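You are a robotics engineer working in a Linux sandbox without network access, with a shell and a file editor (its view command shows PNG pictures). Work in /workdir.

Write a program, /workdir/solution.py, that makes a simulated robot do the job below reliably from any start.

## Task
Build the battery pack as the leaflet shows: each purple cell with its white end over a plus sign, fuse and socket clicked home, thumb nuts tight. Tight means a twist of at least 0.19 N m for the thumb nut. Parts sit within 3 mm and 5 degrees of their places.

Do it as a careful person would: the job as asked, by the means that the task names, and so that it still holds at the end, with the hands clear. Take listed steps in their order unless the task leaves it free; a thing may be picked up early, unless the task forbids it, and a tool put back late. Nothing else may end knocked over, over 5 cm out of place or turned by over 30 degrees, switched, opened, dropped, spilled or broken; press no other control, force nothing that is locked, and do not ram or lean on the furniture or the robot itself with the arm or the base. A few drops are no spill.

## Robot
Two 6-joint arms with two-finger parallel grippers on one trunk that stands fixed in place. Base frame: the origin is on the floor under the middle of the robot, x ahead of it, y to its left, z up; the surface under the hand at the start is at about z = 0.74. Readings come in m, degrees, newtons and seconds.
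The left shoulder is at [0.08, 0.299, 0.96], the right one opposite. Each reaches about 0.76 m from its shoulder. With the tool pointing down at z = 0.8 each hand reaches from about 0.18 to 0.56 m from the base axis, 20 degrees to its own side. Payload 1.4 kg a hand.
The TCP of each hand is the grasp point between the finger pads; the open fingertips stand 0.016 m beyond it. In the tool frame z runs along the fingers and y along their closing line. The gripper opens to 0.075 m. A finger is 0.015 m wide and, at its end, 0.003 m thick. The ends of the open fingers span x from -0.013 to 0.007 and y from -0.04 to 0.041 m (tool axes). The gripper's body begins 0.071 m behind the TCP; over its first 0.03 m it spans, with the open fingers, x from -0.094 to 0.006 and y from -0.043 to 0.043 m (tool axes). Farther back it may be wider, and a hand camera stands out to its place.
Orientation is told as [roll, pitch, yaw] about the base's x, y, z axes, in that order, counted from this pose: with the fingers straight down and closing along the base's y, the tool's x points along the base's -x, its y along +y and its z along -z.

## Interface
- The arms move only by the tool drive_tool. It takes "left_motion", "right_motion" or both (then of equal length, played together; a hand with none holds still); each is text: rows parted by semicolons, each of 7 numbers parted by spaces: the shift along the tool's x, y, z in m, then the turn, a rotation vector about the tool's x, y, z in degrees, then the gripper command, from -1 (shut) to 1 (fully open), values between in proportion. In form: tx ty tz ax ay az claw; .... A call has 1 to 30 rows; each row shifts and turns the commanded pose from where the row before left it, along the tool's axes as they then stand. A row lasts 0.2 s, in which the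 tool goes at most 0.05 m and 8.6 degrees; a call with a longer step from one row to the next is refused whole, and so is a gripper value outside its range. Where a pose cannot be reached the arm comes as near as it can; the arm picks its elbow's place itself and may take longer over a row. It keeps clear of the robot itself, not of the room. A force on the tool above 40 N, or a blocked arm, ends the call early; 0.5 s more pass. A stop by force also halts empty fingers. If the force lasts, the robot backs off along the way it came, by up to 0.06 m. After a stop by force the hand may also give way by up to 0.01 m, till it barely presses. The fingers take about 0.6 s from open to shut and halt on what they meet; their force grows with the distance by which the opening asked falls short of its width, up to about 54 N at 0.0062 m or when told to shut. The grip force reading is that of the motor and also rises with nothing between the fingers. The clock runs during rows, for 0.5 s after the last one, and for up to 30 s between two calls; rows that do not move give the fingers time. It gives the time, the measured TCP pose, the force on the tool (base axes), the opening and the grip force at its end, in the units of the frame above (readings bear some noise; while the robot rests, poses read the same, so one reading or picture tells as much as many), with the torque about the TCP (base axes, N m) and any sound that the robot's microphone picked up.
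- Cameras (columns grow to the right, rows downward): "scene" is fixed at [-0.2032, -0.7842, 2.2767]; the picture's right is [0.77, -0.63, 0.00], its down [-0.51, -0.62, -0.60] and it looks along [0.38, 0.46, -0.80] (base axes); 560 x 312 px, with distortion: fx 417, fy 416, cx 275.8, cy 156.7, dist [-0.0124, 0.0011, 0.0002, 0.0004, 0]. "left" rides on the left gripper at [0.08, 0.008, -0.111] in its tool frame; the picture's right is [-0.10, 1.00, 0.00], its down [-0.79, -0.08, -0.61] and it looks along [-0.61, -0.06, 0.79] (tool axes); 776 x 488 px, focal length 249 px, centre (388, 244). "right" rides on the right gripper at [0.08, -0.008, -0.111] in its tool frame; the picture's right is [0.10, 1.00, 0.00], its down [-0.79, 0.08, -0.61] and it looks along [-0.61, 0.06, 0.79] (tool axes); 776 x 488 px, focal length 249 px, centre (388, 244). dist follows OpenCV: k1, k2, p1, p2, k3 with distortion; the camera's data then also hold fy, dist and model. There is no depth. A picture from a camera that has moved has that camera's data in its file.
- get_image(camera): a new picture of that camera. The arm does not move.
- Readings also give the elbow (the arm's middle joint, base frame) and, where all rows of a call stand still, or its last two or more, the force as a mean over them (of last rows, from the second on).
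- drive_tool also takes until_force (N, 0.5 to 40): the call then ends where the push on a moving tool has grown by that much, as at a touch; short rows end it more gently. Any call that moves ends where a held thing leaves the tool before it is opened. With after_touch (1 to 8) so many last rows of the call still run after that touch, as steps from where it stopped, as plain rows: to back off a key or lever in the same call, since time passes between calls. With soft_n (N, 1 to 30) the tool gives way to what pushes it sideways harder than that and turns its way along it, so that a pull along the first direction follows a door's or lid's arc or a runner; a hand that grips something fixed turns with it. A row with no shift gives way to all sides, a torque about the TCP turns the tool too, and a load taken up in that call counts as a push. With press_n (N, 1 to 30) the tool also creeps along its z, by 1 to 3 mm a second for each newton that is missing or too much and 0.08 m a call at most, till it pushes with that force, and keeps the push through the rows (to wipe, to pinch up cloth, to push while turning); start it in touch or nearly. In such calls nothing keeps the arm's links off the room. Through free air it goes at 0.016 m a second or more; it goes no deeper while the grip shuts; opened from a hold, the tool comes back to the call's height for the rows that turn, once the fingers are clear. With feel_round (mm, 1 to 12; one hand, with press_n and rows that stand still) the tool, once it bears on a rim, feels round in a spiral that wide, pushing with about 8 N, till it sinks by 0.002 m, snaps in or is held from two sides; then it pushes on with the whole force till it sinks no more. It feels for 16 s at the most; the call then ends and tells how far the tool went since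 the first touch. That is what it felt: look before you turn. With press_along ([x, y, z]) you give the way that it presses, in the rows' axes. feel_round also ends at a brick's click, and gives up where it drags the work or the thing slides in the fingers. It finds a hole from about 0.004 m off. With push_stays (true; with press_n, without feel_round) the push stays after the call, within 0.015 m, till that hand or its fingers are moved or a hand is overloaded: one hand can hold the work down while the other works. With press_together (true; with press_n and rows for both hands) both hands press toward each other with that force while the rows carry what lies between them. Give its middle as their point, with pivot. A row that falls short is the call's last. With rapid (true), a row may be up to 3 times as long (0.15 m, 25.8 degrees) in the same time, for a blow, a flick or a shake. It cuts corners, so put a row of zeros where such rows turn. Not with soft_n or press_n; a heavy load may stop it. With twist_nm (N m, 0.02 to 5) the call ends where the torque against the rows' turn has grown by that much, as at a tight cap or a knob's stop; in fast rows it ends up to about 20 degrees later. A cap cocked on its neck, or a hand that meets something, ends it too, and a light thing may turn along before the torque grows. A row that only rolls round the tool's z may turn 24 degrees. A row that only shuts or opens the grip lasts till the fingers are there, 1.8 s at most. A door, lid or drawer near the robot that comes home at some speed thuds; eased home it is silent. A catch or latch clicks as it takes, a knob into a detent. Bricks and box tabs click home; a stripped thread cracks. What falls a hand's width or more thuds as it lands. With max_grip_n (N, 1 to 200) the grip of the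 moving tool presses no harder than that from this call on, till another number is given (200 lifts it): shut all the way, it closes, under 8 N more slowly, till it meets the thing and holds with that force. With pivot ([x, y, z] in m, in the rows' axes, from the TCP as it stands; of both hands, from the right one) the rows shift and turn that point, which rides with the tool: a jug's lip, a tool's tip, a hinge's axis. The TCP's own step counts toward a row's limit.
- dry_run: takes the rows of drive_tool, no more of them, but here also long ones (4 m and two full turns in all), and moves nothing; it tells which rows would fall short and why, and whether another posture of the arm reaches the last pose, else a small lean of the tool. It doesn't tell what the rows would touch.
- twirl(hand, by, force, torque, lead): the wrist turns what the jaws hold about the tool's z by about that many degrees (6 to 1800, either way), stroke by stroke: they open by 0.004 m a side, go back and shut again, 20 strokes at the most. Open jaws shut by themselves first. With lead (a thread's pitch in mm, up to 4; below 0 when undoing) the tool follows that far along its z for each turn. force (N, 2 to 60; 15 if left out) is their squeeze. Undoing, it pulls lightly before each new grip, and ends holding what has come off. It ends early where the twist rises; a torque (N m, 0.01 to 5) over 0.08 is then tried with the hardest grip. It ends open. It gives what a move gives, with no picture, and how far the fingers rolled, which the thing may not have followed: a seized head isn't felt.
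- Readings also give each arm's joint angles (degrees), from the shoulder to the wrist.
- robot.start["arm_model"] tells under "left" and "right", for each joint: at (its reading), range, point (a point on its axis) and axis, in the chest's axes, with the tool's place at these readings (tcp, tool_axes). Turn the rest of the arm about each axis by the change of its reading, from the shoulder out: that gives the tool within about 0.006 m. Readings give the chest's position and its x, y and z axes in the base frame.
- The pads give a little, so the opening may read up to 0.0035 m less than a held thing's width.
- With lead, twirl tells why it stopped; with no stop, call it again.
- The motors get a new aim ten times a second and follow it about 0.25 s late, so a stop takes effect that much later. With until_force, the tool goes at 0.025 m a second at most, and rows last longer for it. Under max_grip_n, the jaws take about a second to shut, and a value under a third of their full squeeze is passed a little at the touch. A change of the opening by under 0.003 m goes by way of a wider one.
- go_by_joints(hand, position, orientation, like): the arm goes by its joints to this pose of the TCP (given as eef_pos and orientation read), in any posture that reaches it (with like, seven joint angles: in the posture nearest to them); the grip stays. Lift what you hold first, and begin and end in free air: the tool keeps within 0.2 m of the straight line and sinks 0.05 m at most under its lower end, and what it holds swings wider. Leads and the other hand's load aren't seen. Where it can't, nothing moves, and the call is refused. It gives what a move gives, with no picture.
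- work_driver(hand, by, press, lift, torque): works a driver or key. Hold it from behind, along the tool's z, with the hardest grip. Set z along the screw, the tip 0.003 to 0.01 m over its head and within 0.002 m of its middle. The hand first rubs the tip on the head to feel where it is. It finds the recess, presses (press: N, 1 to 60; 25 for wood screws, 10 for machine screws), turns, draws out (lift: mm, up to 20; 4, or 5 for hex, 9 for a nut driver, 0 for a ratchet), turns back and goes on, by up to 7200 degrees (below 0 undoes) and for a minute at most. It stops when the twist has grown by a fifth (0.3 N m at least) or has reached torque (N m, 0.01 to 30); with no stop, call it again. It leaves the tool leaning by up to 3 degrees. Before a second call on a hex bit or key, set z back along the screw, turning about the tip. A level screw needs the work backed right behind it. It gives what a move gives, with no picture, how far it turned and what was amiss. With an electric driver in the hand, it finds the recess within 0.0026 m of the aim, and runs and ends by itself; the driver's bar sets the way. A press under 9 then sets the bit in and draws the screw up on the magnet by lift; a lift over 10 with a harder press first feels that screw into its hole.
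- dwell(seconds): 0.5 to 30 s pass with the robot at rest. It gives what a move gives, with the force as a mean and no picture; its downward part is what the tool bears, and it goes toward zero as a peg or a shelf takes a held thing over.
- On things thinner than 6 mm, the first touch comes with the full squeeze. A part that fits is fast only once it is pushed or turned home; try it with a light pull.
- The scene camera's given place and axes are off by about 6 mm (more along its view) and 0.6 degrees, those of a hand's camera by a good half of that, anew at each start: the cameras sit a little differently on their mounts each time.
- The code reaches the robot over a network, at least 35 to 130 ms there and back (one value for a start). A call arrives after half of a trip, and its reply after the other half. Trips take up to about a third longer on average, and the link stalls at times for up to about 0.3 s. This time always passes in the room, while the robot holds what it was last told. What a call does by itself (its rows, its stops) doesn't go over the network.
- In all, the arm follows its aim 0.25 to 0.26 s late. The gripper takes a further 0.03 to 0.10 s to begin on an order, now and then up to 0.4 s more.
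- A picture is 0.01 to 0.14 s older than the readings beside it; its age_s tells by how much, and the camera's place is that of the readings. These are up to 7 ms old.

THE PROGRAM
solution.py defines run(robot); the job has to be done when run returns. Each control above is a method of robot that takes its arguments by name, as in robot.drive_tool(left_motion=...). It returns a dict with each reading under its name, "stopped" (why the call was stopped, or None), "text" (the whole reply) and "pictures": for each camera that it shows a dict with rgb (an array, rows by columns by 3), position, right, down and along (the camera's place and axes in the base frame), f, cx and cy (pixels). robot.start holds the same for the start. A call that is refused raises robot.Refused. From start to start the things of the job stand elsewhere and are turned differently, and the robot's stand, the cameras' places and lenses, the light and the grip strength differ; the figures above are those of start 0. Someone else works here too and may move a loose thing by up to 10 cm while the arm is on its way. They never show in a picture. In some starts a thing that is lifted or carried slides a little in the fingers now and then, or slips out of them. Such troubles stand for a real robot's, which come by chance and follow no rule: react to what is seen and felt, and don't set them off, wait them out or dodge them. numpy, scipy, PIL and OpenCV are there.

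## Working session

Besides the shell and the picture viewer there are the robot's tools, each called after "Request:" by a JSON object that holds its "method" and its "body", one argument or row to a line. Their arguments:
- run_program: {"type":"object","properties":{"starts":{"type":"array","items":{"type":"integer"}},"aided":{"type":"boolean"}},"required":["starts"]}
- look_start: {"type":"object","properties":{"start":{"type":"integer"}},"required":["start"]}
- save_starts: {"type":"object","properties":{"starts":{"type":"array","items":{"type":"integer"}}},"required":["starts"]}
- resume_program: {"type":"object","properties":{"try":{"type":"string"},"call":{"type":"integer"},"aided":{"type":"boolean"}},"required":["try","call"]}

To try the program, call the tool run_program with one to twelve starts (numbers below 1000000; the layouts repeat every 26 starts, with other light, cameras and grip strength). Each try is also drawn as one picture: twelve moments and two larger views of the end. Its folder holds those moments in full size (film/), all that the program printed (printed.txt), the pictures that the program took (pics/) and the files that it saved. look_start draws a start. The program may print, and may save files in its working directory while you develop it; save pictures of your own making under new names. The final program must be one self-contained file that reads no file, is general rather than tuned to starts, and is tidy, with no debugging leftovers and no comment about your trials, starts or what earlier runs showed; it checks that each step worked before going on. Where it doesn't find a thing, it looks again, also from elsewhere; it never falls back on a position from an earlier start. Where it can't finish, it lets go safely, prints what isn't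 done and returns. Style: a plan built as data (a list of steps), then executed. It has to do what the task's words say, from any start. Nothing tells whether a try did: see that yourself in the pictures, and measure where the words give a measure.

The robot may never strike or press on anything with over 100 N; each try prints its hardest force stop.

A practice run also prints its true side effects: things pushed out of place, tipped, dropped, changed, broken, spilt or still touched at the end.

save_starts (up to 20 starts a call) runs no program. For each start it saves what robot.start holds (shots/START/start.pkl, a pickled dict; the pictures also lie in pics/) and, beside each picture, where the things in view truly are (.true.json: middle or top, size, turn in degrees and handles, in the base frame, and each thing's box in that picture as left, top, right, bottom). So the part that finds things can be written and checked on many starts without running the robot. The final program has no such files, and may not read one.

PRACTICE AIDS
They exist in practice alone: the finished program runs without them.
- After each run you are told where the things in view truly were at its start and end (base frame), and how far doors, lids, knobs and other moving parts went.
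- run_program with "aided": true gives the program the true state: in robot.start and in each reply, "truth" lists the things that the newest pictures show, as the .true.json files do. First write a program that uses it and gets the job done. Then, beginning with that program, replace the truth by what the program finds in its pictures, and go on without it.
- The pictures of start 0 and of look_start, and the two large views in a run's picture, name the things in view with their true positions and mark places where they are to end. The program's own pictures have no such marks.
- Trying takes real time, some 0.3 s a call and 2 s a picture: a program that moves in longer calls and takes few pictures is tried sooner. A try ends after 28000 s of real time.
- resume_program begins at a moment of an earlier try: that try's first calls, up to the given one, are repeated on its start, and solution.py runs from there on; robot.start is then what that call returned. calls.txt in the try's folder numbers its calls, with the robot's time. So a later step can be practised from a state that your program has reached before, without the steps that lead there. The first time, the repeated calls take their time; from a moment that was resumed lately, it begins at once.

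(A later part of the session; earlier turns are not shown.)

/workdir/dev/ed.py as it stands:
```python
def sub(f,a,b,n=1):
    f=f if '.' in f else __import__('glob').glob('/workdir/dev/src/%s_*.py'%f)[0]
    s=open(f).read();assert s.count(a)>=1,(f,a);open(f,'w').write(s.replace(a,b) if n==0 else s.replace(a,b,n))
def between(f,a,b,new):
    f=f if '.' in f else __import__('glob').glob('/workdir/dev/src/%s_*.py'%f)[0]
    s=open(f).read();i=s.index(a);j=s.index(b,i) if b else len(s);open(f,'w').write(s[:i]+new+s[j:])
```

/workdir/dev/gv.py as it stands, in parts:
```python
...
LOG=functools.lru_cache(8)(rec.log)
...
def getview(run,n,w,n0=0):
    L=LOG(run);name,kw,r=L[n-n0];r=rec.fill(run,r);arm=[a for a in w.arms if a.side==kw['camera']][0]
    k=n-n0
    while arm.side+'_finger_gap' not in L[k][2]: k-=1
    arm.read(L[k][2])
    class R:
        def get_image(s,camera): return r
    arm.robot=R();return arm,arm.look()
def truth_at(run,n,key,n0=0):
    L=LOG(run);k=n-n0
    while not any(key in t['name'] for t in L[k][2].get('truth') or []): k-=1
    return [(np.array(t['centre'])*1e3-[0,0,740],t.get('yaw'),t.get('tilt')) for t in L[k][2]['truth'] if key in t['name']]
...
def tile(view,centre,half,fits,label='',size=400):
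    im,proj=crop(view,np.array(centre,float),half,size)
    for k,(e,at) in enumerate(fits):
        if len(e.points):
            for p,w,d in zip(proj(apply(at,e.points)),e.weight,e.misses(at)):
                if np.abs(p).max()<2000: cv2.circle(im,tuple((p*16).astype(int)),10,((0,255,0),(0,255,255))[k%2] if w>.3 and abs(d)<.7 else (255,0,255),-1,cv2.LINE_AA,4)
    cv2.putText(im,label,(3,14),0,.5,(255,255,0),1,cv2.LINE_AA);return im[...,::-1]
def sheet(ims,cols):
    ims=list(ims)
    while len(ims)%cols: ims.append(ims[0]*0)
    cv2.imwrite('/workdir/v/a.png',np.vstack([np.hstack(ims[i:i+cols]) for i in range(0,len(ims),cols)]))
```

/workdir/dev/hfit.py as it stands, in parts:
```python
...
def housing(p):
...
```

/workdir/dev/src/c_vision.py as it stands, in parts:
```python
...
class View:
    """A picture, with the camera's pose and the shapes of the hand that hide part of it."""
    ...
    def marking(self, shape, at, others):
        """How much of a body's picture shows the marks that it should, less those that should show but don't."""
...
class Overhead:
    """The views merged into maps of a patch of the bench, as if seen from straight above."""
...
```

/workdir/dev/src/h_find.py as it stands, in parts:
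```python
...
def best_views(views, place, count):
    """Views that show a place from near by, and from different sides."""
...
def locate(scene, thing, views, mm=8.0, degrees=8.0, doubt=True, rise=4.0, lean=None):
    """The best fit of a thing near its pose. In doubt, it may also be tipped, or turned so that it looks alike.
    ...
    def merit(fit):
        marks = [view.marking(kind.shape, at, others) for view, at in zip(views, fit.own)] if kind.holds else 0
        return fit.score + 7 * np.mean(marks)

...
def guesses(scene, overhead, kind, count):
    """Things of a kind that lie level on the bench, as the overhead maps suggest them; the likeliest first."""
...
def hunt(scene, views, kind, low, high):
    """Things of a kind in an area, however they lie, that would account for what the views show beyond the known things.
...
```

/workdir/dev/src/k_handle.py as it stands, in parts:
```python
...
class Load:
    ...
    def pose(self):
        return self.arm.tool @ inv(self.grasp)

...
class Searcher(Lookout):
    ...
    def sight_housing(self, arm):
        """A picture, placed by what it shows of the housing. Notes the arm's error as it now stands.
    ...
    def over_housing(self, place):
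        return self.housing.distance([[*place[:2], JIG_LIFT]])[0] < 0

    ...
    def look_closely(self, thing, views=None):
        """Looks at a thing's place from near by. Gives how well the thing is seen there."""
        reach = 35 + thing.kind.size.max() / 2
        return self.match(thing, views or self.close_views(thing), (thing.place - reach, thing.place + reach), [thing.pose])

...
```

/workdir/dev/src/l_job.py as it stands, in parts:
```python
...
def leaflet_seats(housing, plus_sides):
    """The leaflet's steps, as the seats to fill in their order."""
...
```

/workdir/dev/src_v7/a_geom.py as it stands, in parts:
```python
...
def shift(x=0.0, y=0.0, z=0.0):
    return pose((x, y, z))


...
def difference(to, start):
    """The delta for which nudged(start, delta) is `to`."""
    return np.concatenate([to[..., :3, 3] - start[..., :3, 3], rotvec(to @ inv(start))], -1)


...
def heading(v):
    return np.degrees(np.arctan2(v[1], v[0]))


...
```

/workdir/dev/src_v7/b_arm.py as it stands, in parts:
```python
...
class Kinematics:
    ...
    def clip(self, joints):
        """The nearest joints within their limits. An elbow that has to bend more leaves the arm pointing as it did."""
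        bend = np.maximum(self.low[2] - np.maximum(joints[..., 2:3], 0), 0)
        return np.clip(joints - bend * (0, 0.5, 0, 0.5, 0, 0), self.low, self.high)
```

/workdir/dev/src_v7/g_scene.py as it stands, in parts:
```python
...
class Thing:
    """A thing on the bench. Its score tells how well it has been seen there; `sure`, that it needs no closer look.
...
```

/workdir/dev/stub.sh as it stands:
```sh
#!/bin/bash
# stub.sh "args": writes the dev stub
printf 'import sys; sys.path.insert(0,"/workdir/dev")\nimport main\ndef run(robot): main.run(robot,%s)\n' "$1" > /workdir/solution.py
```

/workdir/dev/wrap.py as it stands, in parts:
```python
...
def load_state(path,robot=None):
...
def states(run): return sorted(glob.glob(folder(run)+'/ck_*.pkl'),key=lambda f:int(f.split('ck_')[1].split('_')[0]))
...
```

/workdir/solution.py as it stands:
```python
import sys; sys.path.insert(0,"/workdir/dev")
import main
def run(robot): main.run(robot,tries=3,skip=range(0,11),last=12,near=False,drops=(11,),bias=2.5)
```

```bash
cd /workdir/dev; cat > f5.py <<'E'
from gv import *
run='034_start15';w=load_state(states(run)[0]);L=LOG(run);V=[]
for n in range(86):
    if L[n][0]=='get_image' and L[n][1]['camera']=='right':
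        V.append(getview(run,n,w)[1])
p=np.array([450,-252,20.])
B=best_views(V,p,6)
sheet([tile(v,p,45,[],'',400) for v in B],3)
E
python f5.py 2>&1 | tail -3
```

```text
(no output)
```

View /workdir/v/a.png

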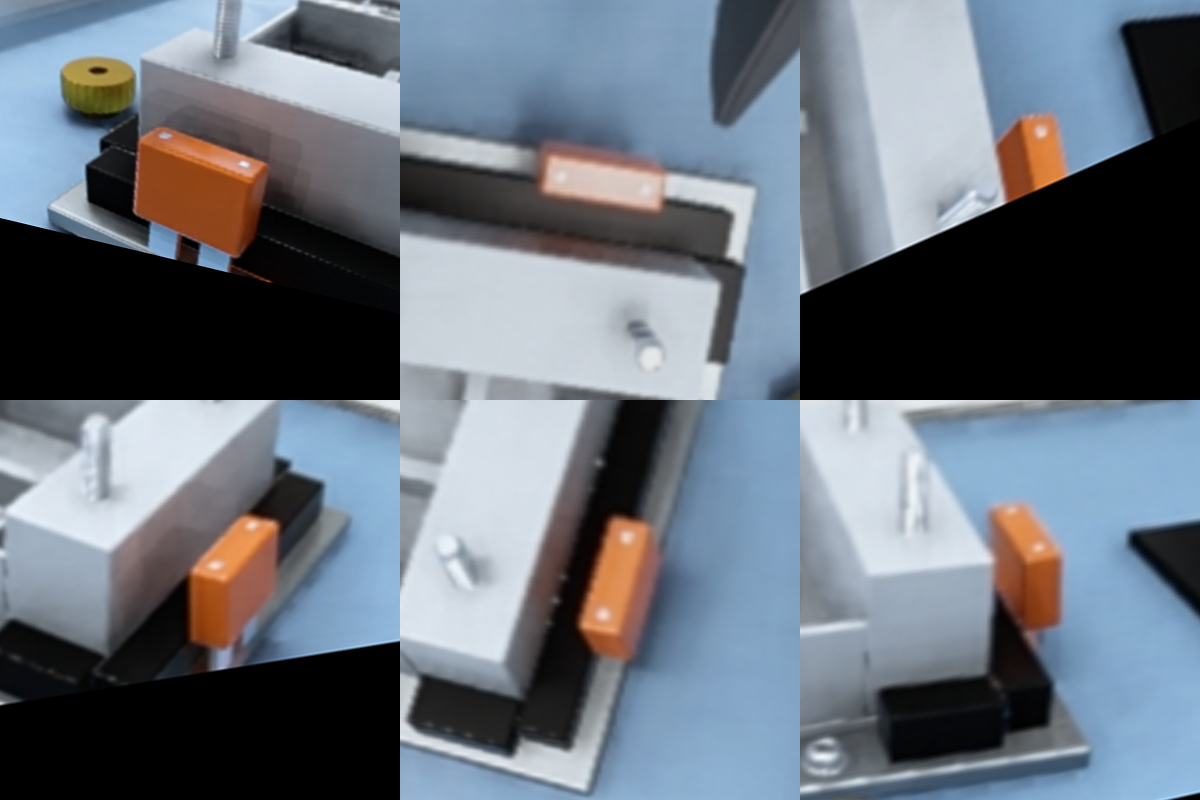

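```bash
cd /workdir/dev; cat src/c_vision.py | sed -n 95,420p; cat rp.py
```

```text
        tints[cv2.resize(hand, (columns, rows), interpolation=cv2.INTER_NEAREST) > 0] = UNSEEN
        return tints

    def tints_at(self, points):
        local = apply(inv(self.camera), points)
        pixels = self.pixels(local)
        seen = (local[..., 2] > 20) & self.inside(pixels, 0)
        column, row = np.moveaxis(np.rint(pixels * seen[..., None]).astype(int), -1, 0)
        return np.where(seen, self.tints[row, column], UNSEEN)

    def marking(self, shape, at, others):
        """How much of a body's picture shows the marks that it should, less those that should show but don't."""
        corners = self.project(apply(at, shape.corners))
        pixels = grid(*np.linspace(corners.min(0), corners.max(0), 36).T)
        pixels = pixels[self.inside(pixels)]
        _, which, paint, _ = self.trace([(shape, at), *others], self.rays(pixels))
        own = paint_numbers(shape)[0]
        plain, marks = (which == 0) & (paint == own), (which == 0) & (paint != own)
        if not (plain.any() and marks.any()):
            return 0.0
        strength = self.sample(pixels[None])[0] * self.balance @ (PAINT_COLOURS[own] - PAINT_COLOURS[own].mean())
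        return (0.6 - np.clip(strength[marks] / max(np.median(strength[plain]), 1), 0, 1.2)).sum() / (which == 0).sum()

    def trace(self, bodies, rays):
        """Depth, body number, paint and expected colour for rays in the camera's frame."""
        depth, which = np.full(len(rays), np.inf), np.full(len(rays), -1)
        paint, light = np.zeros(len(rays), int), np.ones(len(rays))
        bodies = list(bodies) + [(shape, self.camera @ at) for shape, at in self.riders]
        for number, (shape, at) in enumerate(bodies):
            eye = inv(at) @ self.camera
            turned = rays @ eye[:3, :3].T
            near = np.flatnonzero(shape.may_meet(eye[:3, 3], turned))
            if len(near):
                reach, solid, normal = shape.cast(eye[:3, 3], turned[near])
                first = reach < depth[near]
                hit = near[first]
                depth[hit], which[hit] = reach[first], number
                paint[hit] = paint_numbers(shape)[solid[first]]
                light[hit] = 0.7 + 0.3 * normal[first] @ at[2, :3]
        return depth, which, paint, PAINT_COLOURS[paint] * light[:, None]


def colour_balance(views):
    """Gains that give the bench its usual colour in the pictures of one camera."""
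    colours = []
    for view in views:
        pixels = view.project(view.camera[:3, 3] * [1, 1, 0] + grid(range(-60, 121, 10), range(-150, 151, 10), 0))
        colours.append(view.sample(pixels[None, view.inside(pixels)])[0])
    colours = np.vstack(colours).astype(np.float32)
    hue, saturation, value = cv2.cvtColor(colours[None], cv2.COLOR_RGB2HSV)[0].T
    bench = (hue > 185) & (hue < 235) & (saturation > 0.22) & (saturation < 0.62) & (value > 80)
    bench &= saturation >= np.percentile(saturation[bench], 30)
    return (PAINT_COLOURS[0] / np.median(colours[bench], 0)).astype(np.float32)


class Edges:
    """The edges of one body that a view should show, and what lies on either side of each.

    Of a body in the hand's shade, any face may be the darker one."""

    SIDES = np.array([1, -1])[:, None, None]

    def __init__(self, view, shape, at, others=(), most=700, margin=3.0, shaded=False):
        self.view, self.shaded = view, shaded
        seen = inv(view.camera) @ at
        points, tangents = shape.outline(inv(seen)[:3, 3])
        local = apply(seen, points)
        keep = np.flatnonzero((local[:, 2] > 25) & view.inside(view.pixels(local)))
        runs = np.abs(tangents[keep]).argmax(1)
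        rare_first = np.random.default_rng(0).random(len(keep)) * np.bincount(runs, minlength=3)[runs]
        keep = keep[np.argsort(rare_first)[:4 * most]]
        bodies = [(shape, at)] + list(others)
        depth = view.trace(bodies, local[keep] / local[keep, 2:])[0]
        keep = keep[depth > local[keep, 2] - 0.08]
        pixels = view.pixels(local[keep])
        run = view.pixels(local[keep] + 0.1 * tangents[keep] @ seen[:3, :3].T) - pixels
        normals = unit(run[:, ::-1] * [1, -1])
        probes = (pixels + self.SIDES * normals).reshape(-1, 2)
        depth, which, paint, colour = (a.reshape(2, len(keep), *a.shape[1:])
                                       for a in view.trace(bodies, view.rays(probes)))
        colour = np.where(paint[..., None] == 0, view.sample(pixels + margin * self.SIDES * normals),
                          colour / view.balance)
        step = colour[0] - colour[1]
        covered = ((which > 0) & (depth < local[keep, 2] - 1.5)).any(0)
        plain = (np.linalg.norm(step, axis=1) > 40) | (which < 0).any(0)
        good = np.flatnonzero(plain & ~covered & (which == 0).any(0))[:most]
        self.index, self.paint = keep[good], paint[:, good]
        self.points, self.normals, self.step = points[self.index], normals[good], step[good]
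        self.found, self.weight = pixels[good], np.zeros(len(good))

    def tints_agree(self, at, moves):
        """For each move in the picture, side and edge: whether the tint there is what it should be."""
        allowed = PAINT_TINTS[self.paint]
        allowed[..., [OTHER, DARK, BLACK]] |= self.shaded
        for side in (0, 1):
            bare = np.flatnonzero(self.paint[side] == 0)
            allowed[side, bare, USUAL_TINTS[self.paint[1 - side, bare]]] = False
        probes = self.view.project(apply(at, self.points)) + np.where(
            self.paint == 0, 2.6, 1.6 + 0.7 * self.shaded)[..., None] * self.SIDES * self.normals
        column, row = np.moveaxis(np.rint(probes).astype(int) + np.array(moves, int)[:, None, None], -1, 0)
        rows, columns = self.view.tints.shape
        tints = self.view.tints[row.clip(0, rows - 1), column.clip(0, columns - 1)]
        return allowed[[[0], [1]], np.arange(len(self.points)), tints]

    def slid(self, at, mm):
        """The pose, moved across the view by `mm` at most, at which the tints agree best."""
        if len(self.points) < 8:
            return at
        middle = apply(at, self.points.mean(0))
        scale = apply(inv(self.view.camera), middle)[2] / self.view.focal
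        stride = max(1, int(mm / scale / 6))
        moves = grid(*[np.arange(-7, 8) * stride] * 2)
        moves = moves[np.hypot(*moves.T) * scale < mm]
        score = self.tints_agree(at, moves).mean((1, 2)) - 0.003 * np.hypot(*moves.T) * scale
        return shift(*self.view.camera[:3, :2] @ moves[score.argmax()] * scale) @ at

    def search(self, at, reach):
        """Finds each edge within `reach` pixels of where the pose puts it."""
        pixels = self.view.project(apply(at, self.points))
        offsets = np.arange(-reach - 1, reach + 1.1, 0.5)
        profile = self.view.sample(pixels[:, None] + offsets[:, None] * self.normals[:, None])
        change = (profile[:, 2:] - profile[:, :-2]) / self.view.contrast
        slope = (change * unit(self.step)[:, None]).sum(2)
        if self.shaded:
            slope = np.where((self.paint[0] == self.paint[1])[:, None], np.abs(slope), slope)
        slope *= np.clip(slope / (np.linalg.norm(change, axis=2) + 1e-6) / 0.7, 0, 1)
        before, here, after = slope[:, :-2], slope[:, 1:-1], slope[:, 2:]
        offsets = offsets[2:-2]
        full = 0.3 * np.maximum(np.linalg.norm(self.step, axis=1, keepdims=True), 30)
        strength = np.minimum(here / full, 1) * ((here > before) & (here >= after) & (here > 4))
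        peak = (strength * np.exp(-0.7 * (offsets / reach) ** 2)).argmax(1)
        pick = np.arange(len(peak)), peak
        bend = np.minimum(before[pick] - 2 * here[pick] + after[pick], -1e-6)
        fine = np.clip(0.25 * (before[pick] - after[pick]) / bend, -0.3, 0.3)
        self.found = pixels + (offsets[peak] + fine)[:, None] * self.normals
        self.weight = np.clip((strength[pick] - 0.15) / 0.5, 0, 1)

    def misses(self, at):
        return ((self.view.project(apply(at, self.points)) - self.found) * self.normals).sum(1)

    def equations(self, at, scale):
        """Robust normal equations for a nudge of the body's pose."""
        world = apply(at, self.points)
        local = apply(inv(self.view.camera), world)
        slant = (self.normals * local[:, :2]).sum(1) / local[:, 2]
        rate = (np.c_[self.normals, -slant] * self.view.focal / local[:, 2:]) @ self.view.camera[:3, :3].T
        jacobian = np.c_[rate, np.cross(world - at[:3, 3], rate)]
        miss = self.misses(at)
        weight = self.weight / (1 + (miss / scale) ** 2) ** 2
        return (jacobian.T * weight) @ jacobian, -(jacobian.T * weight) @ miss

    def support(self, at):
        return (self.weight / (1 + (self.misses(at) / 0.9) ** 4)).sum()


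def stiffness(mm, degrees, axes=np.eye(3)):
    """The information matrix of a pose that is known to so many mm and degrees along the axes."""
    spread = np.r_[np.ones(3) * mm, np.radians(np.ones(3) * degrees)]
    frame = np.kron(np.eye(2), axes)
    return frame @ np.diag(spread ** -2.0) @ frame.T


class Fit:
    """The pose of a shape that best matches the edges in the views, starting from a guess.

    Where there are several views, each may see the shape a little off, as its camera is.
    With `slide`, the colours first place it in each view, within so many mm."""

    def __init__(self, views, shape, guess, prior, others=(), reaches=(6, 3, 1.5), most=700, slide=0, shaded=False):
        own = [Edges(view, shape, guess, others, 120).slid(guess, slide) if slide else guess for view in views]
        at = own[0] if len(views) == 1 else guess
        firm = stiffness(1.4, 0.3) if len(views) > 1 else stiffness(0.003, 0.001)
        for stage, reach in enumerate(reaches):
            if stage == 0 or np.abs(difference(at, traced) * [1, 1, 1, 40, 40, 40]).max() > 1:
                traced = at
                self.edges = [Edges(view, shape, seen, others, most, reach + 1, shaded)
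                              for view, seen in zip(views, own)]
            for _ in range(2):
                for edges, seen in zip(self.edges, own):
                    edges.search(seen, reach)
                for scale in (0.8 * reach, 0.5 * reach):
                    terms = [edges.equations(seen, scale) for edges, seen in zip(self.edges, own)]
                    normals, pulls = np.array([t[0] for t in terms]), np.array([t[1] for t in terms])[..., None]
                    gaps = difference(np.array(own), at)[..., None]
                    apart = np.linalg.norm(gaps[:, :3], axis=1, keepdims=True)
                    tie = firm / (1 + (apart / max(3, np.median(apart))) ** 2)
                    gains = np.linalg.inv(normals + tie)
                    self.information = (tie @ gains @ normals).sum(0)
                    pull = (tie @ gains @ (pulls + normals @ gaps)).sum(0)[:, 0] + prior @ difference(guess, at)
                    step = np.linalg.solve(self.information + prior, pull)
                    steps = gains @ (pulls + tie @ (step[:, None] - gaps))
                    at, own = nudged(at, step), [nudged(seen, delta[:, 0]) for seen, delta in zip(own, steps)]
        self.pose, self.own = at, own
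        self.count = sum(len(edges.points) for edges in self.edges)
        self.support = sum(edges.support(seen) for edges, seen in zip(self.edges, own))
        self.share = self.support / max(self.count, 1)

    def agreement(self):
        """The share of the edges that have the right tints on both sides."""
        return sum(edges.tints_agree(seen, [(0, 0)]).all(1).sum()
                   for edges, seen in zip(self.edges, self.own)) / max(self.count, 1)


class Overhead:
    """The views merged into maps of a patch of the bench, as if seen from straight above."""

    def __init__(self, views, low, high, step=2.0):
        self.views, self.low, self.step = views, np.array(low[:2], float), step
        self.x, self.y = (np.arange(a, b, step, dtype=np.float32) for a, b in zip(low[:2], high))
        self.layers = {}

    def layer(self, view, height):
        """The view's tint at each cell of the level plane at that height."""
        seen = inv(view.camera) @ shift(*self.low, height)
        plane = seen[:3, [1, 0, 3]] * [self.step, self.step, 1]
        lens = np.array([[view.focal, 0, view.centre[0]], [0, view.focal, view.centre[1]], [0, 0, 1]])
        return cv2.warpPerspective(view.tints, lens @ plane, (len(self.y), len(self.x)),
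                                   flags=cv2.WARP_INVERSE_MAP | cv2.INTER_NEAREST)

    def weights(self):
        """For each view, how much it counts at each cell: the more, the steeper it looks down on it."""
        cameras = np.array([view.camera[:3, 3] for view in self.views], np.float32)
        return [np.rint(255 * (z * z / ((self.x[:, None] - x) ** 2 + (self.y - y) ** 2 + z * z)) ** 3).astype(np.uint8)
                for x, y, z in cameras]

    def share(self, tints, height):
        """At each cell, the share of the views that show one of the tints."""
        if height not in self.layers:
            votes = np.zeros((13, len(self.x) * len(self.y)), np.uint16)
            for view, weight in zip(self.views, self.weights):
                near = np.flatnonzero(weight > 1)
                votes[self.layer(view, height).ravel()[near], near] += weight.ravel()[near]
            votes[UNSEEN] = 0
            self.layers[height] = (votes * (np.float32(255) / (votes.sum(0, np.float32) + 1))).astype(np.uint8)
        return self.layers[height][list(tints)].sum(0, np.float32).reshape(len(self.x), -1) / 255

    def cells(self, points):
        index = np.rint((points[..., :2] - self.low) / self.step).astype(int)
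        return np.clip(index[..., 0], 0, len(self.x) - 1), np.clip(index[..., 1], 0, len(self.y) - 1)

    def search(self, pattern, yaws, count, apart):
        """The best matches of a pattern, as (score, level pose on the bench), `apart` mm from each other.

        A pattern lists (weight, tints, height, points); its first entry tells where to try it."""
        maps = [self.share(tints, height) for _, tints, height, _ in pattern]
        anchor = pattern[0][3].mean(0)
        near = cv2.blur(maps[0], (5, 5))[::2, ::2]
        spots = np.argwhere(near > 0.25 * min(near.max(), 0.8) + 0.01) * 2
        if not len(spots):
            return []
        border = int(260 / self.step)
        width = len(self.y) + 2 * border
        maps = [np.pad(shares, border).ravel() for shares in maps]
        scores = np.zeros((len(yaws), len(spots)), np.float32)
        for k, axes in enumerate(turn(Z, yaws)[:, :2, :2]):
            for shares, (weight, _, _, points) in zip(maps, pattern):
                offsets = np.rint((points - anchor) @ axes.T / self.step).astype(int) + border
                scores[k] += weight * shares[(offsets @ [width, 1])[:, None] + spots @ [width, 1]].mean(0)
        scores /= sum(max(entry[0], 0) for entry in pattern)
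        spots = spots * self.step + self.low
        best, matches = scores.max(0), []
        while len(matches) < count and best.max() > 0:
            i = best.argmax()
            matches.append((best[i], shift(*spots[i]) @ turn(Z, yaws[scores[:, i].argmax()]) @ shift(*-anchor)))
            best[np.linalg.norm(spots - spots[i], axis=1) < apart] = 0
        return matches
"""python rp.py RUN stop "args": replays a run with the dev runner; dumps the state when a way is blocked"""
from wrap import *
import rec,main,g_scene,d_hand
run,stop=sys.argv[1],int(sys.argv[2]);os.makedirs('/tmp/rp',exist_ok=True);os.chdir('/tmp/rp')
R=rec.Replay(run,stop);plain=g_scene.Scene.way
def way(scene,arm,goal,points,skip=()):
    try: return plain(scene,arm,goal,points,skip)
    except d_hand.Blocked:
        P(open('blocked_%d.pkl'%R.n,'wb')).dump((scene,arm,goal,points,skip));raise
g_scene.Scene.way=way
try: eval('main.run(R,%s)'%sys.argv[3])
except rec.End: pass
```

```bash
cd /workdir/dev; cat > f6.py <<'E'
from gv import *
run='038_start7';w=load_state(states(run)[0]);L=LOG(run);V=[]
sc=w.scene;f=[t for t in sc.things if t.kind is FUSE][0];sc.things.remove(f)
seat=leaflet_seats(w.housing.pose,w.plus)[11]
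def views(ns):
    V=[]
    for n in ns:
        if L[n][0]=='get_image':
            arm,v=getview(run,n,w)
            arm.look=lambda v=v:v;arm.error=np.eye(4);V.append(w.sight_housing(arm));del arm.look
    return V
V=views(range(203,210));print('RES',len(V))
for dz,dy in((0,0),(3,0),(4.9,-1.6),(4.9,0),(7,0),(9,0)):
    t=Thing(FUSE,shift(0,dy,dz)@seat.pose)
    for args in((1.2,2,False,4,4),(8,8,False),(8,8,True)):
        fit=locate(sc,t,V,*args)
        print('RES',dz,dy,args,'%.2f sh%.2f ag%.2f n%d'%(fit.score,fit.share,fit.agreement,fit.count),(difference(fit.pose,seat.pose)*[1,1,1,57,57,57]).round(1))
E
python f6.py 2>&1 | grep -E "RES|Error|line "
```

```text
RES 3
RES 0 0 (1.2, 2, False, 4, 4) 0.25 sh0.28 ag0.27 n201 [0.4 0.4 1.2 3.3 2.  0.3]
RES 0 0 (8, 8, False) 0.59 sh0.67 ag0.63 n219 [ 1.6  0.2  4.1 -5.2  1.9  0.4]
RES 0 0 (8, 8, True) 0.27 sh0.23 ag0.40 n300 [-8.  -1.3 12.4 -3.9 91.7 -3.3]
RES 3 0 (1.2, 2, False, 4, 4) 0.57 sh0.65 ag0.62 n218 [ 0.9  0.1  4.7 -4.5  1.7  0.3]
RES 3 0 (8, 8, False) 0.59 sh0.66 ag0.66 n221 [ 1.5  0.2  4.6 -4.7  1.9  0.4]
RES 3 0 (8, 8, True) 0.27 sh0.21 ag0.41 n294 [-9.5  1.1 10.2 -2.3 96.4  1.8]
RES 4.9 -1.6 (1.2, 2, False, 4, 4) 0.57 sh0.64 ag0.63 n221 [ 0.9 -0.7  4.8 -4.6  1.8  0.2]
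RES 4.9 -1.6 (8, 8, False) 0.60 sh0.66 ag0.66 n219 [ 1.4  0.2  4.7 -4.7  1.9  0.4]
RES 4.9 -1.6 (8, 8, True) 0.27 sh0.22 ag0.41 n293 [-9.5  0.9 10.7 -2.  96.8  1.4]
RES 4.9 0 (1.2, 2, False, 4, 4) 0.57 sh0.64 ag0.63 n221 [ 0.9  0.1  4.7 -4.6  1.7  0.3]
RES 4.9 0 (8, 8, False) 0.58 sh0.64 ag0.65 n221 [ 1.5  0.2  4.6 -4.9  1.7  0.3]
RES 4.9 0 (8, 8, True) 0.26 sh0.22 ag0.40 n292 [-9.6  1.3 10.2 -2.1 96.1  1.3]
RES 7 0 (1.2, 2, False, 4, 4) 0.57 sh0.64 ag0.63 n221 [ 0.9  0.1  4.9 -4.6  1.8  0.3]
RES 7 0 (8, 8, False) 0.57 sh0.64 ag0.63 n221 [ 1.5  0.2  4.9 -4.7  1.7  0.3]
RES 7 0 (8, 8, True) 0.28 sh0.23 ag0.41 n305 [-8.4  0.5 14.  -3.4 95.7  2.8]
RES 9 0 (1.2, 2, False, 4, 4) 0.57 sh0.63 ag0.63 n221 [ 0.9  0.1  5.1 -4.5  1.7  0.3]
RES 9 0 (8, 8, False) 0.59 sh0.65 ag0.65 n221 [ 1.4  0.2  5.1 -4.6  1.8  0.4]
RES 9 0 (8, 8, True) 0.28 sh0.22 ag0.45 n308 [-8.2 -0.3 13.4 -5.5 96.   0.6]
```

```bash
cd /workdir/dev; cat > f7.py <<'E'
from gv import *
import h_find,c_vision
plain=View.marking
def test(run,ns,n,hint=True,upto=None):
    w=load_state(states(run)[0]);L=LOG(run);sc=w.scene;f=[t for t in sc.things if t.kind is FUSE][0]
    T=truth_at(run,n,'fuse')[0];V=[]
    for k in ns:
        if L[k][0]=='get_image':
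            arm,v=getview(run,k,w)
            if w.over_housing(T[0]) and len(ns)<20: arm.look=lambda v=v:v;arm.error=np.eye(4);v=w.sight_housing(arm);del arm.look
            V.append(v)
    if len(V)>5: V=best_views(V,T[0],3)
    out=[];p0=f.pose
    for m in (plain,lambda s,shape,at,o:0.0):
        View.marking=m;f.pose=p0 if np.linalg.norm(p0[:3,3]-T[0])<35 else pose(T[0]*[1,1,0]+[8,-5,0])@FUSE.rests[0]
        s=w.look_closely(f,V);out.append('%.2f %s tilt %d yaw %d'%(s,(f.place-T[0]).round(),np.degrees(np.arccos(np.clip(f.pose[2,2],-1,1))),heading(f.pose[:3,0])))
    print('RES',run,n,'truth',T[0].round(),T[1:],' | '.join(out),flush=True)
C=[('034_start15',range(0,86),85),('038_start7',range(203,210),209),('038_start7',range(219,226),225),('038_start7',range(88,95),94),('038_start7',range(119,125),124),('038_start13',range(88,95),94),('038_start13',range(119,126),125),
('038_start17',range(88,96),95),('038_start17',range(120,126),125),('038_start17',range(136,143),142),('038_start3',range(89,96),95),('038_start3',range(121,127),126),('038_start3',range(136,142),141),('038_start14',range(88,95),94),('038_start25',range(95,101),100),('038_start25',range(107,114),113)]
for c in C[int(sys.argv[1])::2]: test(*c)
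E
(python f7.py 0 2>&1 | grep -E "RES|Error|line " > /tmp/o1 & python f7.py 1 2>&1 | grep -E "RES|Error|line " > /tmp/o2; wait); cat /tmp/o1 /tmp/o2
```

```text
RES 034_start15 85 truth [ 452. -256.   21.] (-90.0, 5) 0.53 [-10.  10. -15.] tilt 100 yaw -179 | 0.53 [-10.  10. -15.] tilt 100 yaw -179
RES 038_start7 225 truth [ 447. -207.   34.] (-90.0, 4) 0.45 [8. 2. 2.] tilt 84 yaw 30 | 0.59 [ 0.  1. -2.] tilt 4 yaw 0
RES 038_start7 124 truth [ 424. -505.   21.] (81.0, 146) 0.82 [ 3. -1.  2.] tilt 146 yaw 172 | 0.82 [ 3. -1.  2.] tilt 146 yaw -7
RES 038_start13 125 truth [ 477. -480.   14.] (-85.0, 61) 0.81 [-11. -14.   1.] tilt 62 yaw -175 | 0.81 [-11. -14.   1.] tilt 62 yaw -175
RES 038_start17 125 truth [531. -81.  25.] (17.0, 180) 0.58 [ 5. 11. -2.] tilt 179 yaw 107 | 0.58 [ 5. 10. -0.] tilt 179 yaw -71
RES 038_start3 95 truth [ 465. -318.   10.] (-116.0, 90) 0.87 [ 0. -2.  1.] tilt 90 yaw -16 | 0.87 [ 0. -2.  1.] tilt 90 yaw -16
RES 038_start3 141 truth [ 462. -141.   23.] (-168.0, 90) 0.63 [ 0. -0. -1.] tilt 89 yaw 56 | 0.63 [ 0. -0. -1.] tilt 89 yaw 117
RES 038_start25 100 truth [ 724. -520.    4.] (-28.0, 90) 0.83 [ 7. -7. -2.] tilt 90 yaw 63 | 0.83 [ 7. -7. -2.] tilt 90 yaw 63
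RES 038_start7 209 truth [ 447. -207.   34.] (-90.0, 4) 0.40 [ 2. -4.  2.] tilt 65 yaw -179 | 0.61 [ 2.  1. -2.] tilt 5 yaw 0
RES 038_start7 94 truth [ 475. -486.   10.] (95.0, 90) 0.76 [2. 1. 1.] tilt 90 yaw 6 | 0.76 [2. 1. 1.] tilt 90 yaw 6
RES 038_start13 94 truth [ 472. -522.   22.] (-85.0, 0) 0.56 [-11. -12.   2.] tilt 2 yaw -175 | 0.56 [-11. -12.   2.] tilt 2 yaw -175
RES 038_start17 95 truth [ 566. -286.   22.] (-87.0, 0) 0.62 [8. 8. 1.] tilt 1 yaw 4 | 0.62 [8. 8. 1.] tilt 1 yaw 4
RES 038_start17 142 truth [543. -85.  14.] (-158.0, 90) 0.83 [ 5.  9. -1.] tilt 89 yaw -89 | 0.83 [ 5.  9. -1.] tilt 89 yaw -89
RES 038_start3 126 truth [ 462. -140.   23.] (-168.0, 90) 0.61 [ 4. -8. -9.] tilt 96 yaw 141 | 0.62 [-0. -3.  0.] tilt 89 yaw 79
RES 038_start14 94 truth [ 713. -526.    4.] (46.0, 90) 0.78 [ -5. -22.  -2.] tilt 90 yaw 134 | 0.78 [ -5. -22.  -2.] tilt 90 yaw 134
RES 038_start25 113 truth [ 680. -496.    4.] (-26.0, 90) 0.75 [ 3. -7. -1.] tilt 89 yaw 62 | 0.75 [ 3. -7. -1.] tilt 89 yaw 62
```

```bash
cd /workdir/dev; cat > e.py <<'E'
from ed import *
sub('h','''        marks = [view.marking(kind.shape, at, others) for view, at in zip(views, fit.own)] if kind.holds else 0
        return fit.score + 7 * np.mean(marks)''','''        marked = kind.holds and kind is not FUSE
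        return fit.score + 7 * np.mean([view.marking(kind.shape, at, others) for view, at in zip(views, fit.own)] if marked else 0)''')
E
python e.py; cat > f8.py <<'E'
from gv import *
run='034_start15';w=load_state(states(run)[0]);L=LOG(run);sc=w.scene;f=[t for t in sc.things if t.kind is FUSE][0];sc.things.remove(f)
V=[getview(run,n,w)[1] for n in range(86) if L[n][0]=='get_image' and L[n][1]['camera']=='right']
p=np.array([450,-252,20.]);B=best_views(V,p,6)
def show1(tag,at,VV):
    fit=locate(sc,Thing(FUSE,at),VV);print('RES',tag,'%.2f sh%.2f ag%.2f n%d'%(fit.score,fit.share,fit.agreement,fit.count),at[:3,3].round(),fit.pose[:3,3].round(),'tilt',np.degrees(np.arccos(fit.pose[2,2])).round());return fit
for VV in (B[:3],[B[i] for i in(3,4,5)],B):
    fit=show1('true',shift(450,-254,21),VV)
    for t in itertools.islice(hunt(sc,VV,FUSE,f.place-50,f.place+50),5): show1('hunt',t.pose,VV)
    for t in guesses(sc,Overhead(VV,f.place-50,f.place+50),FUSE,1)[:2]: show1('guess',t.pose,VV)
sheet([tile(v,p,45,[(e,o)],'',400) for v,e,o in zip(B,fit.edges,fit.own)],3)
E
python f8.py 2>&1 | grep -E "RES|Error|line "
```

```text
RES true 0.48 sh0.64 ag0.45 n174 [ 450. -254.   21.] [ 451. -258.   21.] tilt 6.0
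RES hunt 0.49 sh0.67 ag0.44 n173 [ 453. -257.   31.] [ 451. -258.   20.] tilt 3.0
RES guess 0.28 sh0.29 ag0.35 n99 [ 452. -264.    4.] [ 454. -261.    8.] tilt 86.0
RES guess 0.15 sh0.11 ag0.19 n105 [ 467. -261.    4.] [ 457. -262.    5.] tilt 90.0
RES true 0.62 sh0.75 ag0.63 n214 [ 450. -254.   21.] [ 452. -258.   21.] tilt 4.0
RES hunt 0.63 sh0.76 ag0.64 n211 [ 447. -258.   29.] [ 452. -258.   21.] tilt 3.0
RES hunt 0.61 sh0.74 ag0.62 n210 [ 452. -255.   25.] [ 452. -258.   21.] tilt 4.0
RES hunt 0.49 sh0.53 ag0.56 n325 [ 451. -258.   26.] [ 452. -258.   32.] tilt 180.0
RES hunt 0.34 sh0.19 ag0.61 n316 [ 460. -252.   21.] [ 453. -263.   27.] tilt 118.0
RES hunt 0.63 sh0.80 ag0.62 n211 [ 450. -258.   16.] [ 452. -259.   21.] tilt 5.0
RES guess 0.62 sh0.76 ag0.62 n211 [ 440. -258.   13.] [ 452. -258.   21.] tilt 4.0
RES guess 0.35 sh0.22 ag0.65 n206 [ 462. -259.    4.] [ 460. -254.    7.] tilt 95.0
RES true 0.57 sh0.71 ag0.56 n382 [ 450. -254.   21.] [ 451. -258.   21.] tilt 3.0
RES hunt 0.56 sh0.70 ag0.56 n386 [ 451. -256.   30.] [ 451. -258.   21.] tilt 5.0
RES hunt 0.24 sh0.14 ag0.43 n510 [ 456. -250.   24.] [ 452. -259.   26.] tilt 68.0
RES hunt 0.26 sh0.20 ag0.43 n446 [ 448. -254.   27.] [ 453. -260.   23.] tilt 110.0
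RES guess 0.26 sh0.17 ag0.40 n463 [ 456. -263.    4.] [ 461. -252.   26.] tilt 90.0
RES guess 0.42 sh0.42 ag0.56 n114 [ 449. -248.    4.] [ 444. -246.    5.] tilt 100.0
```

```bash
cd /workdir/dev; cp -r src src_v8; ./stub.sh "tries=8"; cat ../solution.py
```

```text
import sys; sys.path.insert(0,"/workdir/dev")
import main
def run(robot): main.run(robot,tries=8)
```

Request:
{"method": "run_program", "body": {
  "starts": [19,21,22,24,25,15],
  "aided": true
}}

```text
start 19: the program ran to its end; ended at 2959 s after 1249 calls; force stops 0; side effects: none; picture: runs/039_start19/film.png
truly, at the start (base frame, m): battery cell middle [0.386, 0.27, 0.753], turned -94.0 degrees; battery cell middle [0.383, 0.228, 0.753], turned -94.0 degrees; battery cell middle [0.38, 0.186, 0.753], turned -94.0 degrees; battery cell middle [0.569, -0.042, 0.749], turned 70.0 degrees; battery cell middle [0.254, 0.33, 0.749], turned 73.0 degrees; battery cell middle [0.303, 0.234, 0.753], turned -94.0 degrees; battery cell middle [0.3, 0.192, 0.753], turned -94.0 degrees; battery cell middle [0.328, 0.092, 0.749], turned -112.0 degrees; contact plate middle [0.554, 0.23, 0.761], turned -91.0 degrees; contact plate middle [0.598, 0.23, 0.761], turned -91.0 degrees; control board middle [0.344, -0.366, 0.76], turned -38.0 degrees; hold-down bar middle [0.328, -0.416, 0.747], turned 100.0 degrees; pack lid middle [0.287, -0.073, 0.759], turned 94.0 degrees; fuse middle [0.483, -0.298, 0.75], turned 149.0 degrees; output socket middle [0.575, -0.479, 0.748], turned -90.0 degrees; thumb nut middle [0.618, -0.521, 0.747], turned 160.0 degrees
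truly, at the end (base frame, m): battery cell middle [0.47, -0.053, 0.759], turned -90.0 degrees; battery cell middle [0.468, -0.097, 0.759], turned 90.0 degrees; battery cell middle [0.47, 0.013, 0.759], turned -90.0 degrees; battery cell middle [0.468, -0.12, 0.759], turned 90.0 degrees; battery cell middle [0.47, -0.009, 0.759], turned 90.0 degrees; battery cell middle [0.47, -0.031, 0.759], turned 90.0 degrees; battery cell middle [0.468, -0.075, 0.759], turned -90.0 degrees; battery cell middle [0.469, 0.035, 0.759], turned 90.0 degrees; contact plate middle [0.432, -0.042, 0.766], turned -90.0 degrees; contact plate middle [0.505, -0.042, 0.766], turned -90.0 degrees; control board middle [0.485, -0.176, 0.772], turned -90.0 degrees; hold-down bar middle [0.468, -0.041, 0.776], turned -90.0 degrees; pack lid middle [0.468, -0.082, 0.791], turned 90.0 degrees; fuse middle [0.446, -0.156, 0.767], turned 90.0 degrees; output socket middle [0.436, -0.185, 0.766], turned -90.0 degrees; thumb nut middle [0.441, 0.061, 0.795], turned 159.0 degrees
cell 4: the cell is not where it was
done

start 21: the program ran to its end; ended at 1743 s after 802 calls; force stops 0; side effects: none; picture: runs/039_start21/film.png
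truly, at the start (base frame, m): battery cell middle [0.297, 0.298, 0.753], turned -86.0 degrees; battery cell middle [0.3, 0.256, 0.753], turned -86.0 degrees; battery cell middle [0.303, 0.214, 0.753], turned -86.0 degrees; battery cell middle [0.329, 0.167, 0.756], turned -53.0 degrees; battery cell middle [0.218, 0.293, 0.753], turned -86.0 degrees; battery cell middle [0.22, 0.251, 0.753], turned -86.0 degrees; battery cell middle [0.201, 0.204, 0.755], turned 104.0 degrees; battery cell middle [0.226, 0.167, 0.753], turned -86.0 degrees; contact plate middle [0.549, 0.247, 0.761], turned -115.0 degrees; contact plate middle [0.589, 0.229, 0.761], turned -115.0 degrees; control board middle [0.311, -0.359, 0.753], turned 68.0 degrees; hold-down bar middle [0.209, -0.329, 0.747], turned -67.0 degrees; pack lid middle [0.252, -0.051, 0.759], turned -79.0 degrees; fuse middle [0.451, -0.405, 0.762], turned -90.0 degrees; output socket middle [0.461, -0.453, 0.762], turned 174.0 degrees; thumb nut middle [0.568, -0.466, 0.747], turned -29.0 degrees
truly, at the end (base frame, m): battery cell middle [0.418, -0.01, 0.759], turned 90.0 degrees; battery cell middle [0.419, 0.012, 0.759], turned -90.0 degrees; battery cell middle [0.418, -0.12, 0.759], turned 90.0 degrees; battery cell middle [0.419, 0.034, 0.759], turned -90.0 degrees; battery cell middle [0.418, -0.032, 0.759], turned 90.0 degrees; battery cell middle [0.417, -0.053, 0.759], turned -90.0 degrees; battery cell middle [0.419, -0.076, 0.759], turned -89.0 degrees; battery cell middle [0.418, -0.097, 0.759], turned 90.0 degrees; contact plate middle [0.381, -0.043, 0.766], turned 90.0 degrees; contact plate middle [0.454, -0.042, 0.766], turned 90.0 degrees; control board middle [0.436, -0.176, 0.772],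 turned -90.0 degrees; hold-down bar middle [0.418, -0.041, 0.776], turned -90.0 degrees; pack lid middle [0.252, -0.051, 0.759], turned -79.0 degrees; fuse middle [0.396, -0.157, 0.767], turned -90.0 degrees; output socket middle [0.388, -0.186, 0.767], turned -90.0 degrees; thumb nut middle [0.545, -0.391, 0.747], turned -29.0 degrees
socket: the socket is not in the fingers
~~^^^^^^^^^^^^^^^^^^^
  File "/workdir/dev/src/a_geom.py", line 70, in difference
    return np.concatenate([to[..., :3, 3] - start[..., :3, 3], rotvec(to @ inv(start))], -1)
                           ~~^^^^^^^^^^^^
IndexError: too many indices for array: array is 1-dimensional, but 2 were indexed

start 22: the program ran to its end; ended at 5622 s after 2353 calls; force stops 0; side effects: pack cell on the floor; picture: runs/039_start22/film.png
truly, at the start (base frame, m): battery cell middle [0.446, 0.293, 0.756], turned 130.0 degrees; battery cell middle [0.423, 0.243, 0.753], turned -90.0 degrees; battery cell middle [0.423, 0.201, 0.753], turned -90.0 degrees; battery cell middle [0.339, 0.105, 0.749], turned -68.0 degrees; battery cell middle [0.296, 0.299, 0.753], turned 29.0 degrees; battery cell middle [0.343, 0.243, 0.753], turned -90.0 degrees; battery cell middle [0.343, 0.201, 0.753], turned -90.0 degrees; battery cell middle [0.343, 0.159, 0.753], turned -90.0 degrees; contact plate middle [0.619, 0.241, 0.761], turned -104.0 degrees; contact plate middle [0.662, 0.23, 0.761], turned -104.0 degrees; control board middle [0.322, -0.361, 0.758], turned -38.0 degrees; hold-down bar middle [0.359, -0.362, 0.747], turned -100.0 degrees; pack lid middle [0.374, -0.093, 0.759], turned -89.0 degrees; fuse middle [0.623, -0.457, 0.75], turned -156.0 degrees; output socket middle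 [0.572, -0.422, 0.762], turned -71.0 degrees; thumb nut middle [0.49, -0.316, 0.753], turned -143.0 degrees
truly, at the end (base frame, m): battery cell middle [0.519, -0.098, 0.759], turned 90.0 degrees; battery cell middle [0.52, -0.075, 0.759], turned -90.0 degrees; battery cell middle [0.519, 0.035, 0.759], turned -90.0 degrees; battery cell middle [0.519, -0.12, 0.759], turned 90.0 degrees; battery cell middle [0.519, -0.031, 0.759], turned 90.0 degrees; battery cell middle [0.519, -0.01, 0.759], turned 90.0 degrees; battery cell middle [0.519, 0.013, 0.759], turned -90.0 degrees; contact plate middle [0.482, -0.042, 0.766], turned 90.0 degrees; contact plate middle [0.555, -0.042, 0.766], turned 90.0 degrees; control board middle [0.536, -0.176, 0.772], turned -90.0 degrees; hold-down bar middle [0.518, -0.041, 0.776], turned 90.0 degrees; pack lid middle [0.519, -0.082, 0.791], turned 90.0 degrees; fuse middle [0.496, -0.156, 0.767], turned 90.0 degrees; output socket middle [0.487, -0.185, 0.766], turned -90.0 degrees; thumb nut middle [0.545, 0.061, 0.795], turned -106.0 degrees; thumb nut middle [0.491, -0.225, 0.795], turned 159.0 degrees
cell 1: the cell is not in the fingers
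cell 1: the cell is not to be found
cell 5: the cell is not to be found
cell 5: the cell is not to be found
cell 5: the cell is not to be found
cell 5: the cell is not to be found
cell 5: the cell is not to be found
cell 5: the cell is not to be found
cell 5: the cell is not to be found
cell 5: the cell is not to be found
STUCK the cell 5 could not be put in
bar: the bar does not sit in its place
fuse: the right arm was stopped on its way: stopped in row 12 (right hand): the held thing left the tool; the commanded pose is now the measured one
socket: the socket does not sit in its place
socket: the fingers did not get hold of the socket
socket: the fingers did not get hold of the socket
socket: the fingers did not get hold of the socket
socket: the fingers did not get hold of the socket
socket: the fingers did not get hold of the socket
socket: the fingers did not get hold of the socket
socket: the fingers did not get hold of the socket
STUCK the socket could not be put in
thumb nut 4: the thumb nut 4 does not go in
done

start 24: the program ran to its end; ended at 3462 s after 1442 calls; force stops 0; side effects: none; picture: runs/039_start24/film.png
truly, at the start (base frame, m): battery cell middle [0.382, 0.286, 0.749], turned 76.0 degrees; battery cell middle [0.423, 0.193, 0.753], turned -90.0 degrees; battery cell middle [0.423, 0.151, 0.753], turned -90.0 degrees; battery cell middle [0.396, 0.037, 0.749], turned -65.0 degrees; battery cell middle [0.281, 0.255, 0.749], turned -22.0 degrees; battery cell middle [0.343, 0.193, 0.753], turned -90.0 degrees; battery cell middle [0.343, 0.151, 0.753], turned -90.0 degrees; battery cell middle [0.343, 0.109, 0.753], turned -90.0 degrees; contact plate middle [0.581, 0.185, 0.761], turned -102.0 degrees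; contact plate middle [0.624, 0.176, 0.761], turned -102.0 degrees; control board middle [0.634, -0.437, 0.753], turned 112.0 degrees; hold-down bar middle [0.39, -0.495, 0.747], turned -108.0 degrees; pack lid middle [0.341, -0.171, 0.759], turned 82.0 degrees; fuse middle [0.562, -0.349, 0.752], turned -91.0 degrees; output socket middle [0.656, -0.581, 0.756], turned 159.0 degrees; thumb nut middle [0.508, -0.469, 0.753], turned -37.0 degrees
truly, at the end (base frame, m): battery cell middle [0.517, -0.147, 0.759], turned 90.0 degrees; battery cell middle [0.517, -0.17, 0.759], turned 90.0 degrees; battery cell middle [0.517, -0.037, 0.759], turned -90.0 degrees; battery cell middle [0.518, -0.015, 0.759], turned -90.0 degrees; battery cell middle [0.517, -0.059, 0.759], turned 90.0 degrees; battery cell middle [0.517, -0.103, 0.759], turned -90.0 degrees; battery cell middle [0.518, -0.081, 0.759], turned 90.0 degrees; battery cell middle [0.518, -0.125, 0.759], turned -90.0 degrees; contact plate middle [0.482, -0.093, 0.766], turned -90.0 degrees; contact plate middle [0.554, -0.093, 0.766], turned -90.0 degrees; control board middle [0.536, -0.226, 0.772], turned -91.0 degrees; hold-down bar middle [0.518, -0.091, 0.776], turned 90.0 degrees; pack lid middle [0.518, -0.133, 0.791], turned 90.0 degrees; fuse middle [0.496, -0.207, 0.767], turned 90.0 degrees; output socket middle [0.487, -0.236, 0.767], turned -90.0 degrees; thumb nut middle [0.491, -0.276, 0.795], turned -50.0 degrees
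bar: the bar is not in the fingers
socket: the socket does not go in
done

start 25: the program ran to its end; ended at 7640 s after 3010 calls; force stops 0; side effects: none; picture: runs/039_start25/film.png
truly, at the start (base frame, m): battery cell middle [0.455, 0.212, 0.753], turned -7.0 degrees; battery cell middle [0.443, 0.14, 0.753], turned -96.0 degrees; battery cell middle [0.439, 0.099, 0.753], turned -96.0 degrees; battery cell middle [0.443, 0.019, 0.752], turned -1.0 degrees; battery cell middle [0.275, 0.177, 0.749], turned 36.0 degrees; battery cell middle [0.364, 0.149, 0.753], turned -96.0 degrees; battery cell middle [0.36, 0.107, 0.753], turned -96.0 degrees; battery cell middle [0.355, 0.065, 0.753], turned -96.0 degrees; contact plate middle [0.559, 0.119, 0.761], turned -64.0 degrees; contact plate middle [0.598, 0.139, 0.761], turned -64.0 degrees; control board middle [0.339, -0.534, 0.76], turned 65.0 degrees; hold-down bar middle [0.343, -0.453, 0.747], turned -77.0 degrees; pack lid middle [0.337, -0.153, 0.759], turned -93.0 degrees; fuse middle [0.662, -0.574, 0.744], turned -27.0 degrees; output socket middle [0.511, -0.623, 0.748], turned -165.0 degrees; thumb nut middle [0.489, -0.564, 0.753], turned -172.0 degrees
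truly, at the end (base frame, m): battery cell middle [0.517, -0.221, 0.759], turned 90.0 degrees; battery cell middle [0.517, -0.198, 0.759], turned 90.0 degrees; battery cell middle [0.518, -0.087, 0.759], turned -90.0 degrees; battery cell middle [0.518, -0.065, 0.759], turned -90.0 degrees; battery cell middle [0.518, -0.11, 0.759], turned 90.0 degrees; battery cell middle [0.518, -0.132, 0.759], turned 90.0 degrees; battery cell middle [0.517, -0.154, 0.759], turned -90.0 degrees; battery cell middle [0.516, -0.176, 0.759], turned -90.0 degrees; contact plate middle [0.481, -0.143, 0.766], turned -90.0 degrees; contact plate middle [0.554, -0.143, 0.766], turned -90.0 degrees; control board middle [0.313, -0.539, 0.75], turned 98.0 degrees; hold-down bar middle [0.518, -0.141, 0.776], turned 90.0 degrees; pack lid middle [0.518, -0.184, 0.791], turned 90.0 degrees; fuse middle [0.496, -0.257, 0.767], turned 90.0 degrees; output socket middle [0.486, -0.286, 0.766], turned -89.0 degrees; thumb nut middle [0.491, -0.04, 0.795], turned -119.0 degrees
cell 8: the cell is not where it was
socket: the socket does not sit in its place
socket: the right arm was stopped on its way: stopped in row 15 (right hand): the held thing left the tool; the commanded pose is now the measured one
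socket: the right arm was stopped on its way: stopped in row 15 (right hand): the held thing left the tool; the commanded pose is now the measured one
socket: the socket does not go in
red plate: it has come out
red plate: the red plate does not go in
socket: the fingers don't get round the socket
cell 5: it has come out
cell 5: the cell is not to be found
cell 5: the cell is not to be found
blue plate: it has come out
blue plate: the blue plate does not sit in its place
cell 8: it has come out
cell 8: no hand can leave the cell in its place
cell 8: no hand can leave the cell in its place
cell 8: no hand can leave the cell in its place
cell 8: no hand can leave the cell in its place
cell 8: no hand can leave the cell in its place
cell 8: no hand can leave the cell in its place
cell 8: no hand can leave the cell in its place
cell 8: no hand can leave the cell in its place
STUCK the cell 8 could not be put in
done

start 15: the program ran to its end; ended at 3434 s after 1399 calls; force stops 0; side effects: none; picture: runs/039_start15/film.png
truly, at the start (base frame, m): battery cell middle [0.339, 0.348, 0.749], turned 148.0 degrees; battery cell middle [0.373, 0.243, 0.753], turned -90.0 degrees; battery cell middle [0.373, 0.201, 0.753], turned -90.0 degrees; battery cell middle [0.409, 0.13, 0.753], turned -139.0 degrees; battery cell middle [0.302, 0.305, 0.754], turned -6.0 degrees; battery cell middle [0.293, 0.243, 0.753], turned -90.0 degrees; battery cell middle [0.293, 0.201, 0.753], turned -90.0 degrees; battery cell middle [0.261, 0.115, 0.749], turned 60.0 degrees; contact plate middle [0.522, 0.19, 0.761], turned -73.0 degrees; contact plate middle [0.564, 0.202, 0.761], turned -73.0 degrees; control board middle [0.529, -0.489, 0.754], turned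 88.0 degrees; hold-down bar middle [0.292, -0.361, 0.747], turned 111.0 degrees; pack lid middle [0.286, -0.089, 0.759], turned -97.0 degrees; fuse middle [0.452, -0.256, 0.761], turned -90.0 degrees; output socket middle [0.451, -0.486, 0.762], turned -98.0 degrees; thumb nut middle [0.382, -0.199, 0.747], turned -179.0 degrees
truly, at the end (base frame, m): battery cell middle [0.468, -0.01, 0.759], turned -90.0 degrees; battery cell middle [0.468, -0.031, 0.759], turned 90.0 degrees; battery cell middle [0.469, 0.013, 0.759], turned -90.0 degrees; battery cell middle [0.468, 0.035, 0.759], turned -90.0 degrees; battery cell middle [0.467, -0.12, 0.759], turned 90.0 degrees; battery cell middle [0.467, -0.054, 0.759], turned -90.0 degrees; battery cell middle [0.468, -0.075, 0.759], turned -90.0 degrees; battery cell middle [0.468, -0.098, 0.759], turned 90.0 degrees; contact plate middle [0.431, -0.042, 0.766], turned -90.0 degrees; contact plate middle [0.505, -0.042, 0.766], turned -90.0 degrees; control board middle [0.486, -0.176, 0.772], turned -90.0 degrees; hold-down bar middle [0.468, -0.041, 0.776], turned -90.0 degrees; pack lid middle [0.468, -0.082, 0.791], turned -90.0 degrees; fuse middle [0.446, -0.157, 0.767], turned -90.0 degrees; output socket middle [0.436, -0.186, 0.766], turned -90.0 degrees; thumb nut middle [0.495, 0.06, 0.795], turned 110.0 degrees
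blue plate: the blue plate is not in the fingers
cell 8: the cell 8 does not go in
board: the board does not sit in its place
lid: the right arm was stopped on its way: stopped in row 8 (right hand): the held thing left the tool; the commanded pose is now the measured one
thumb nut 3: the nut is not in the fingers
done
```

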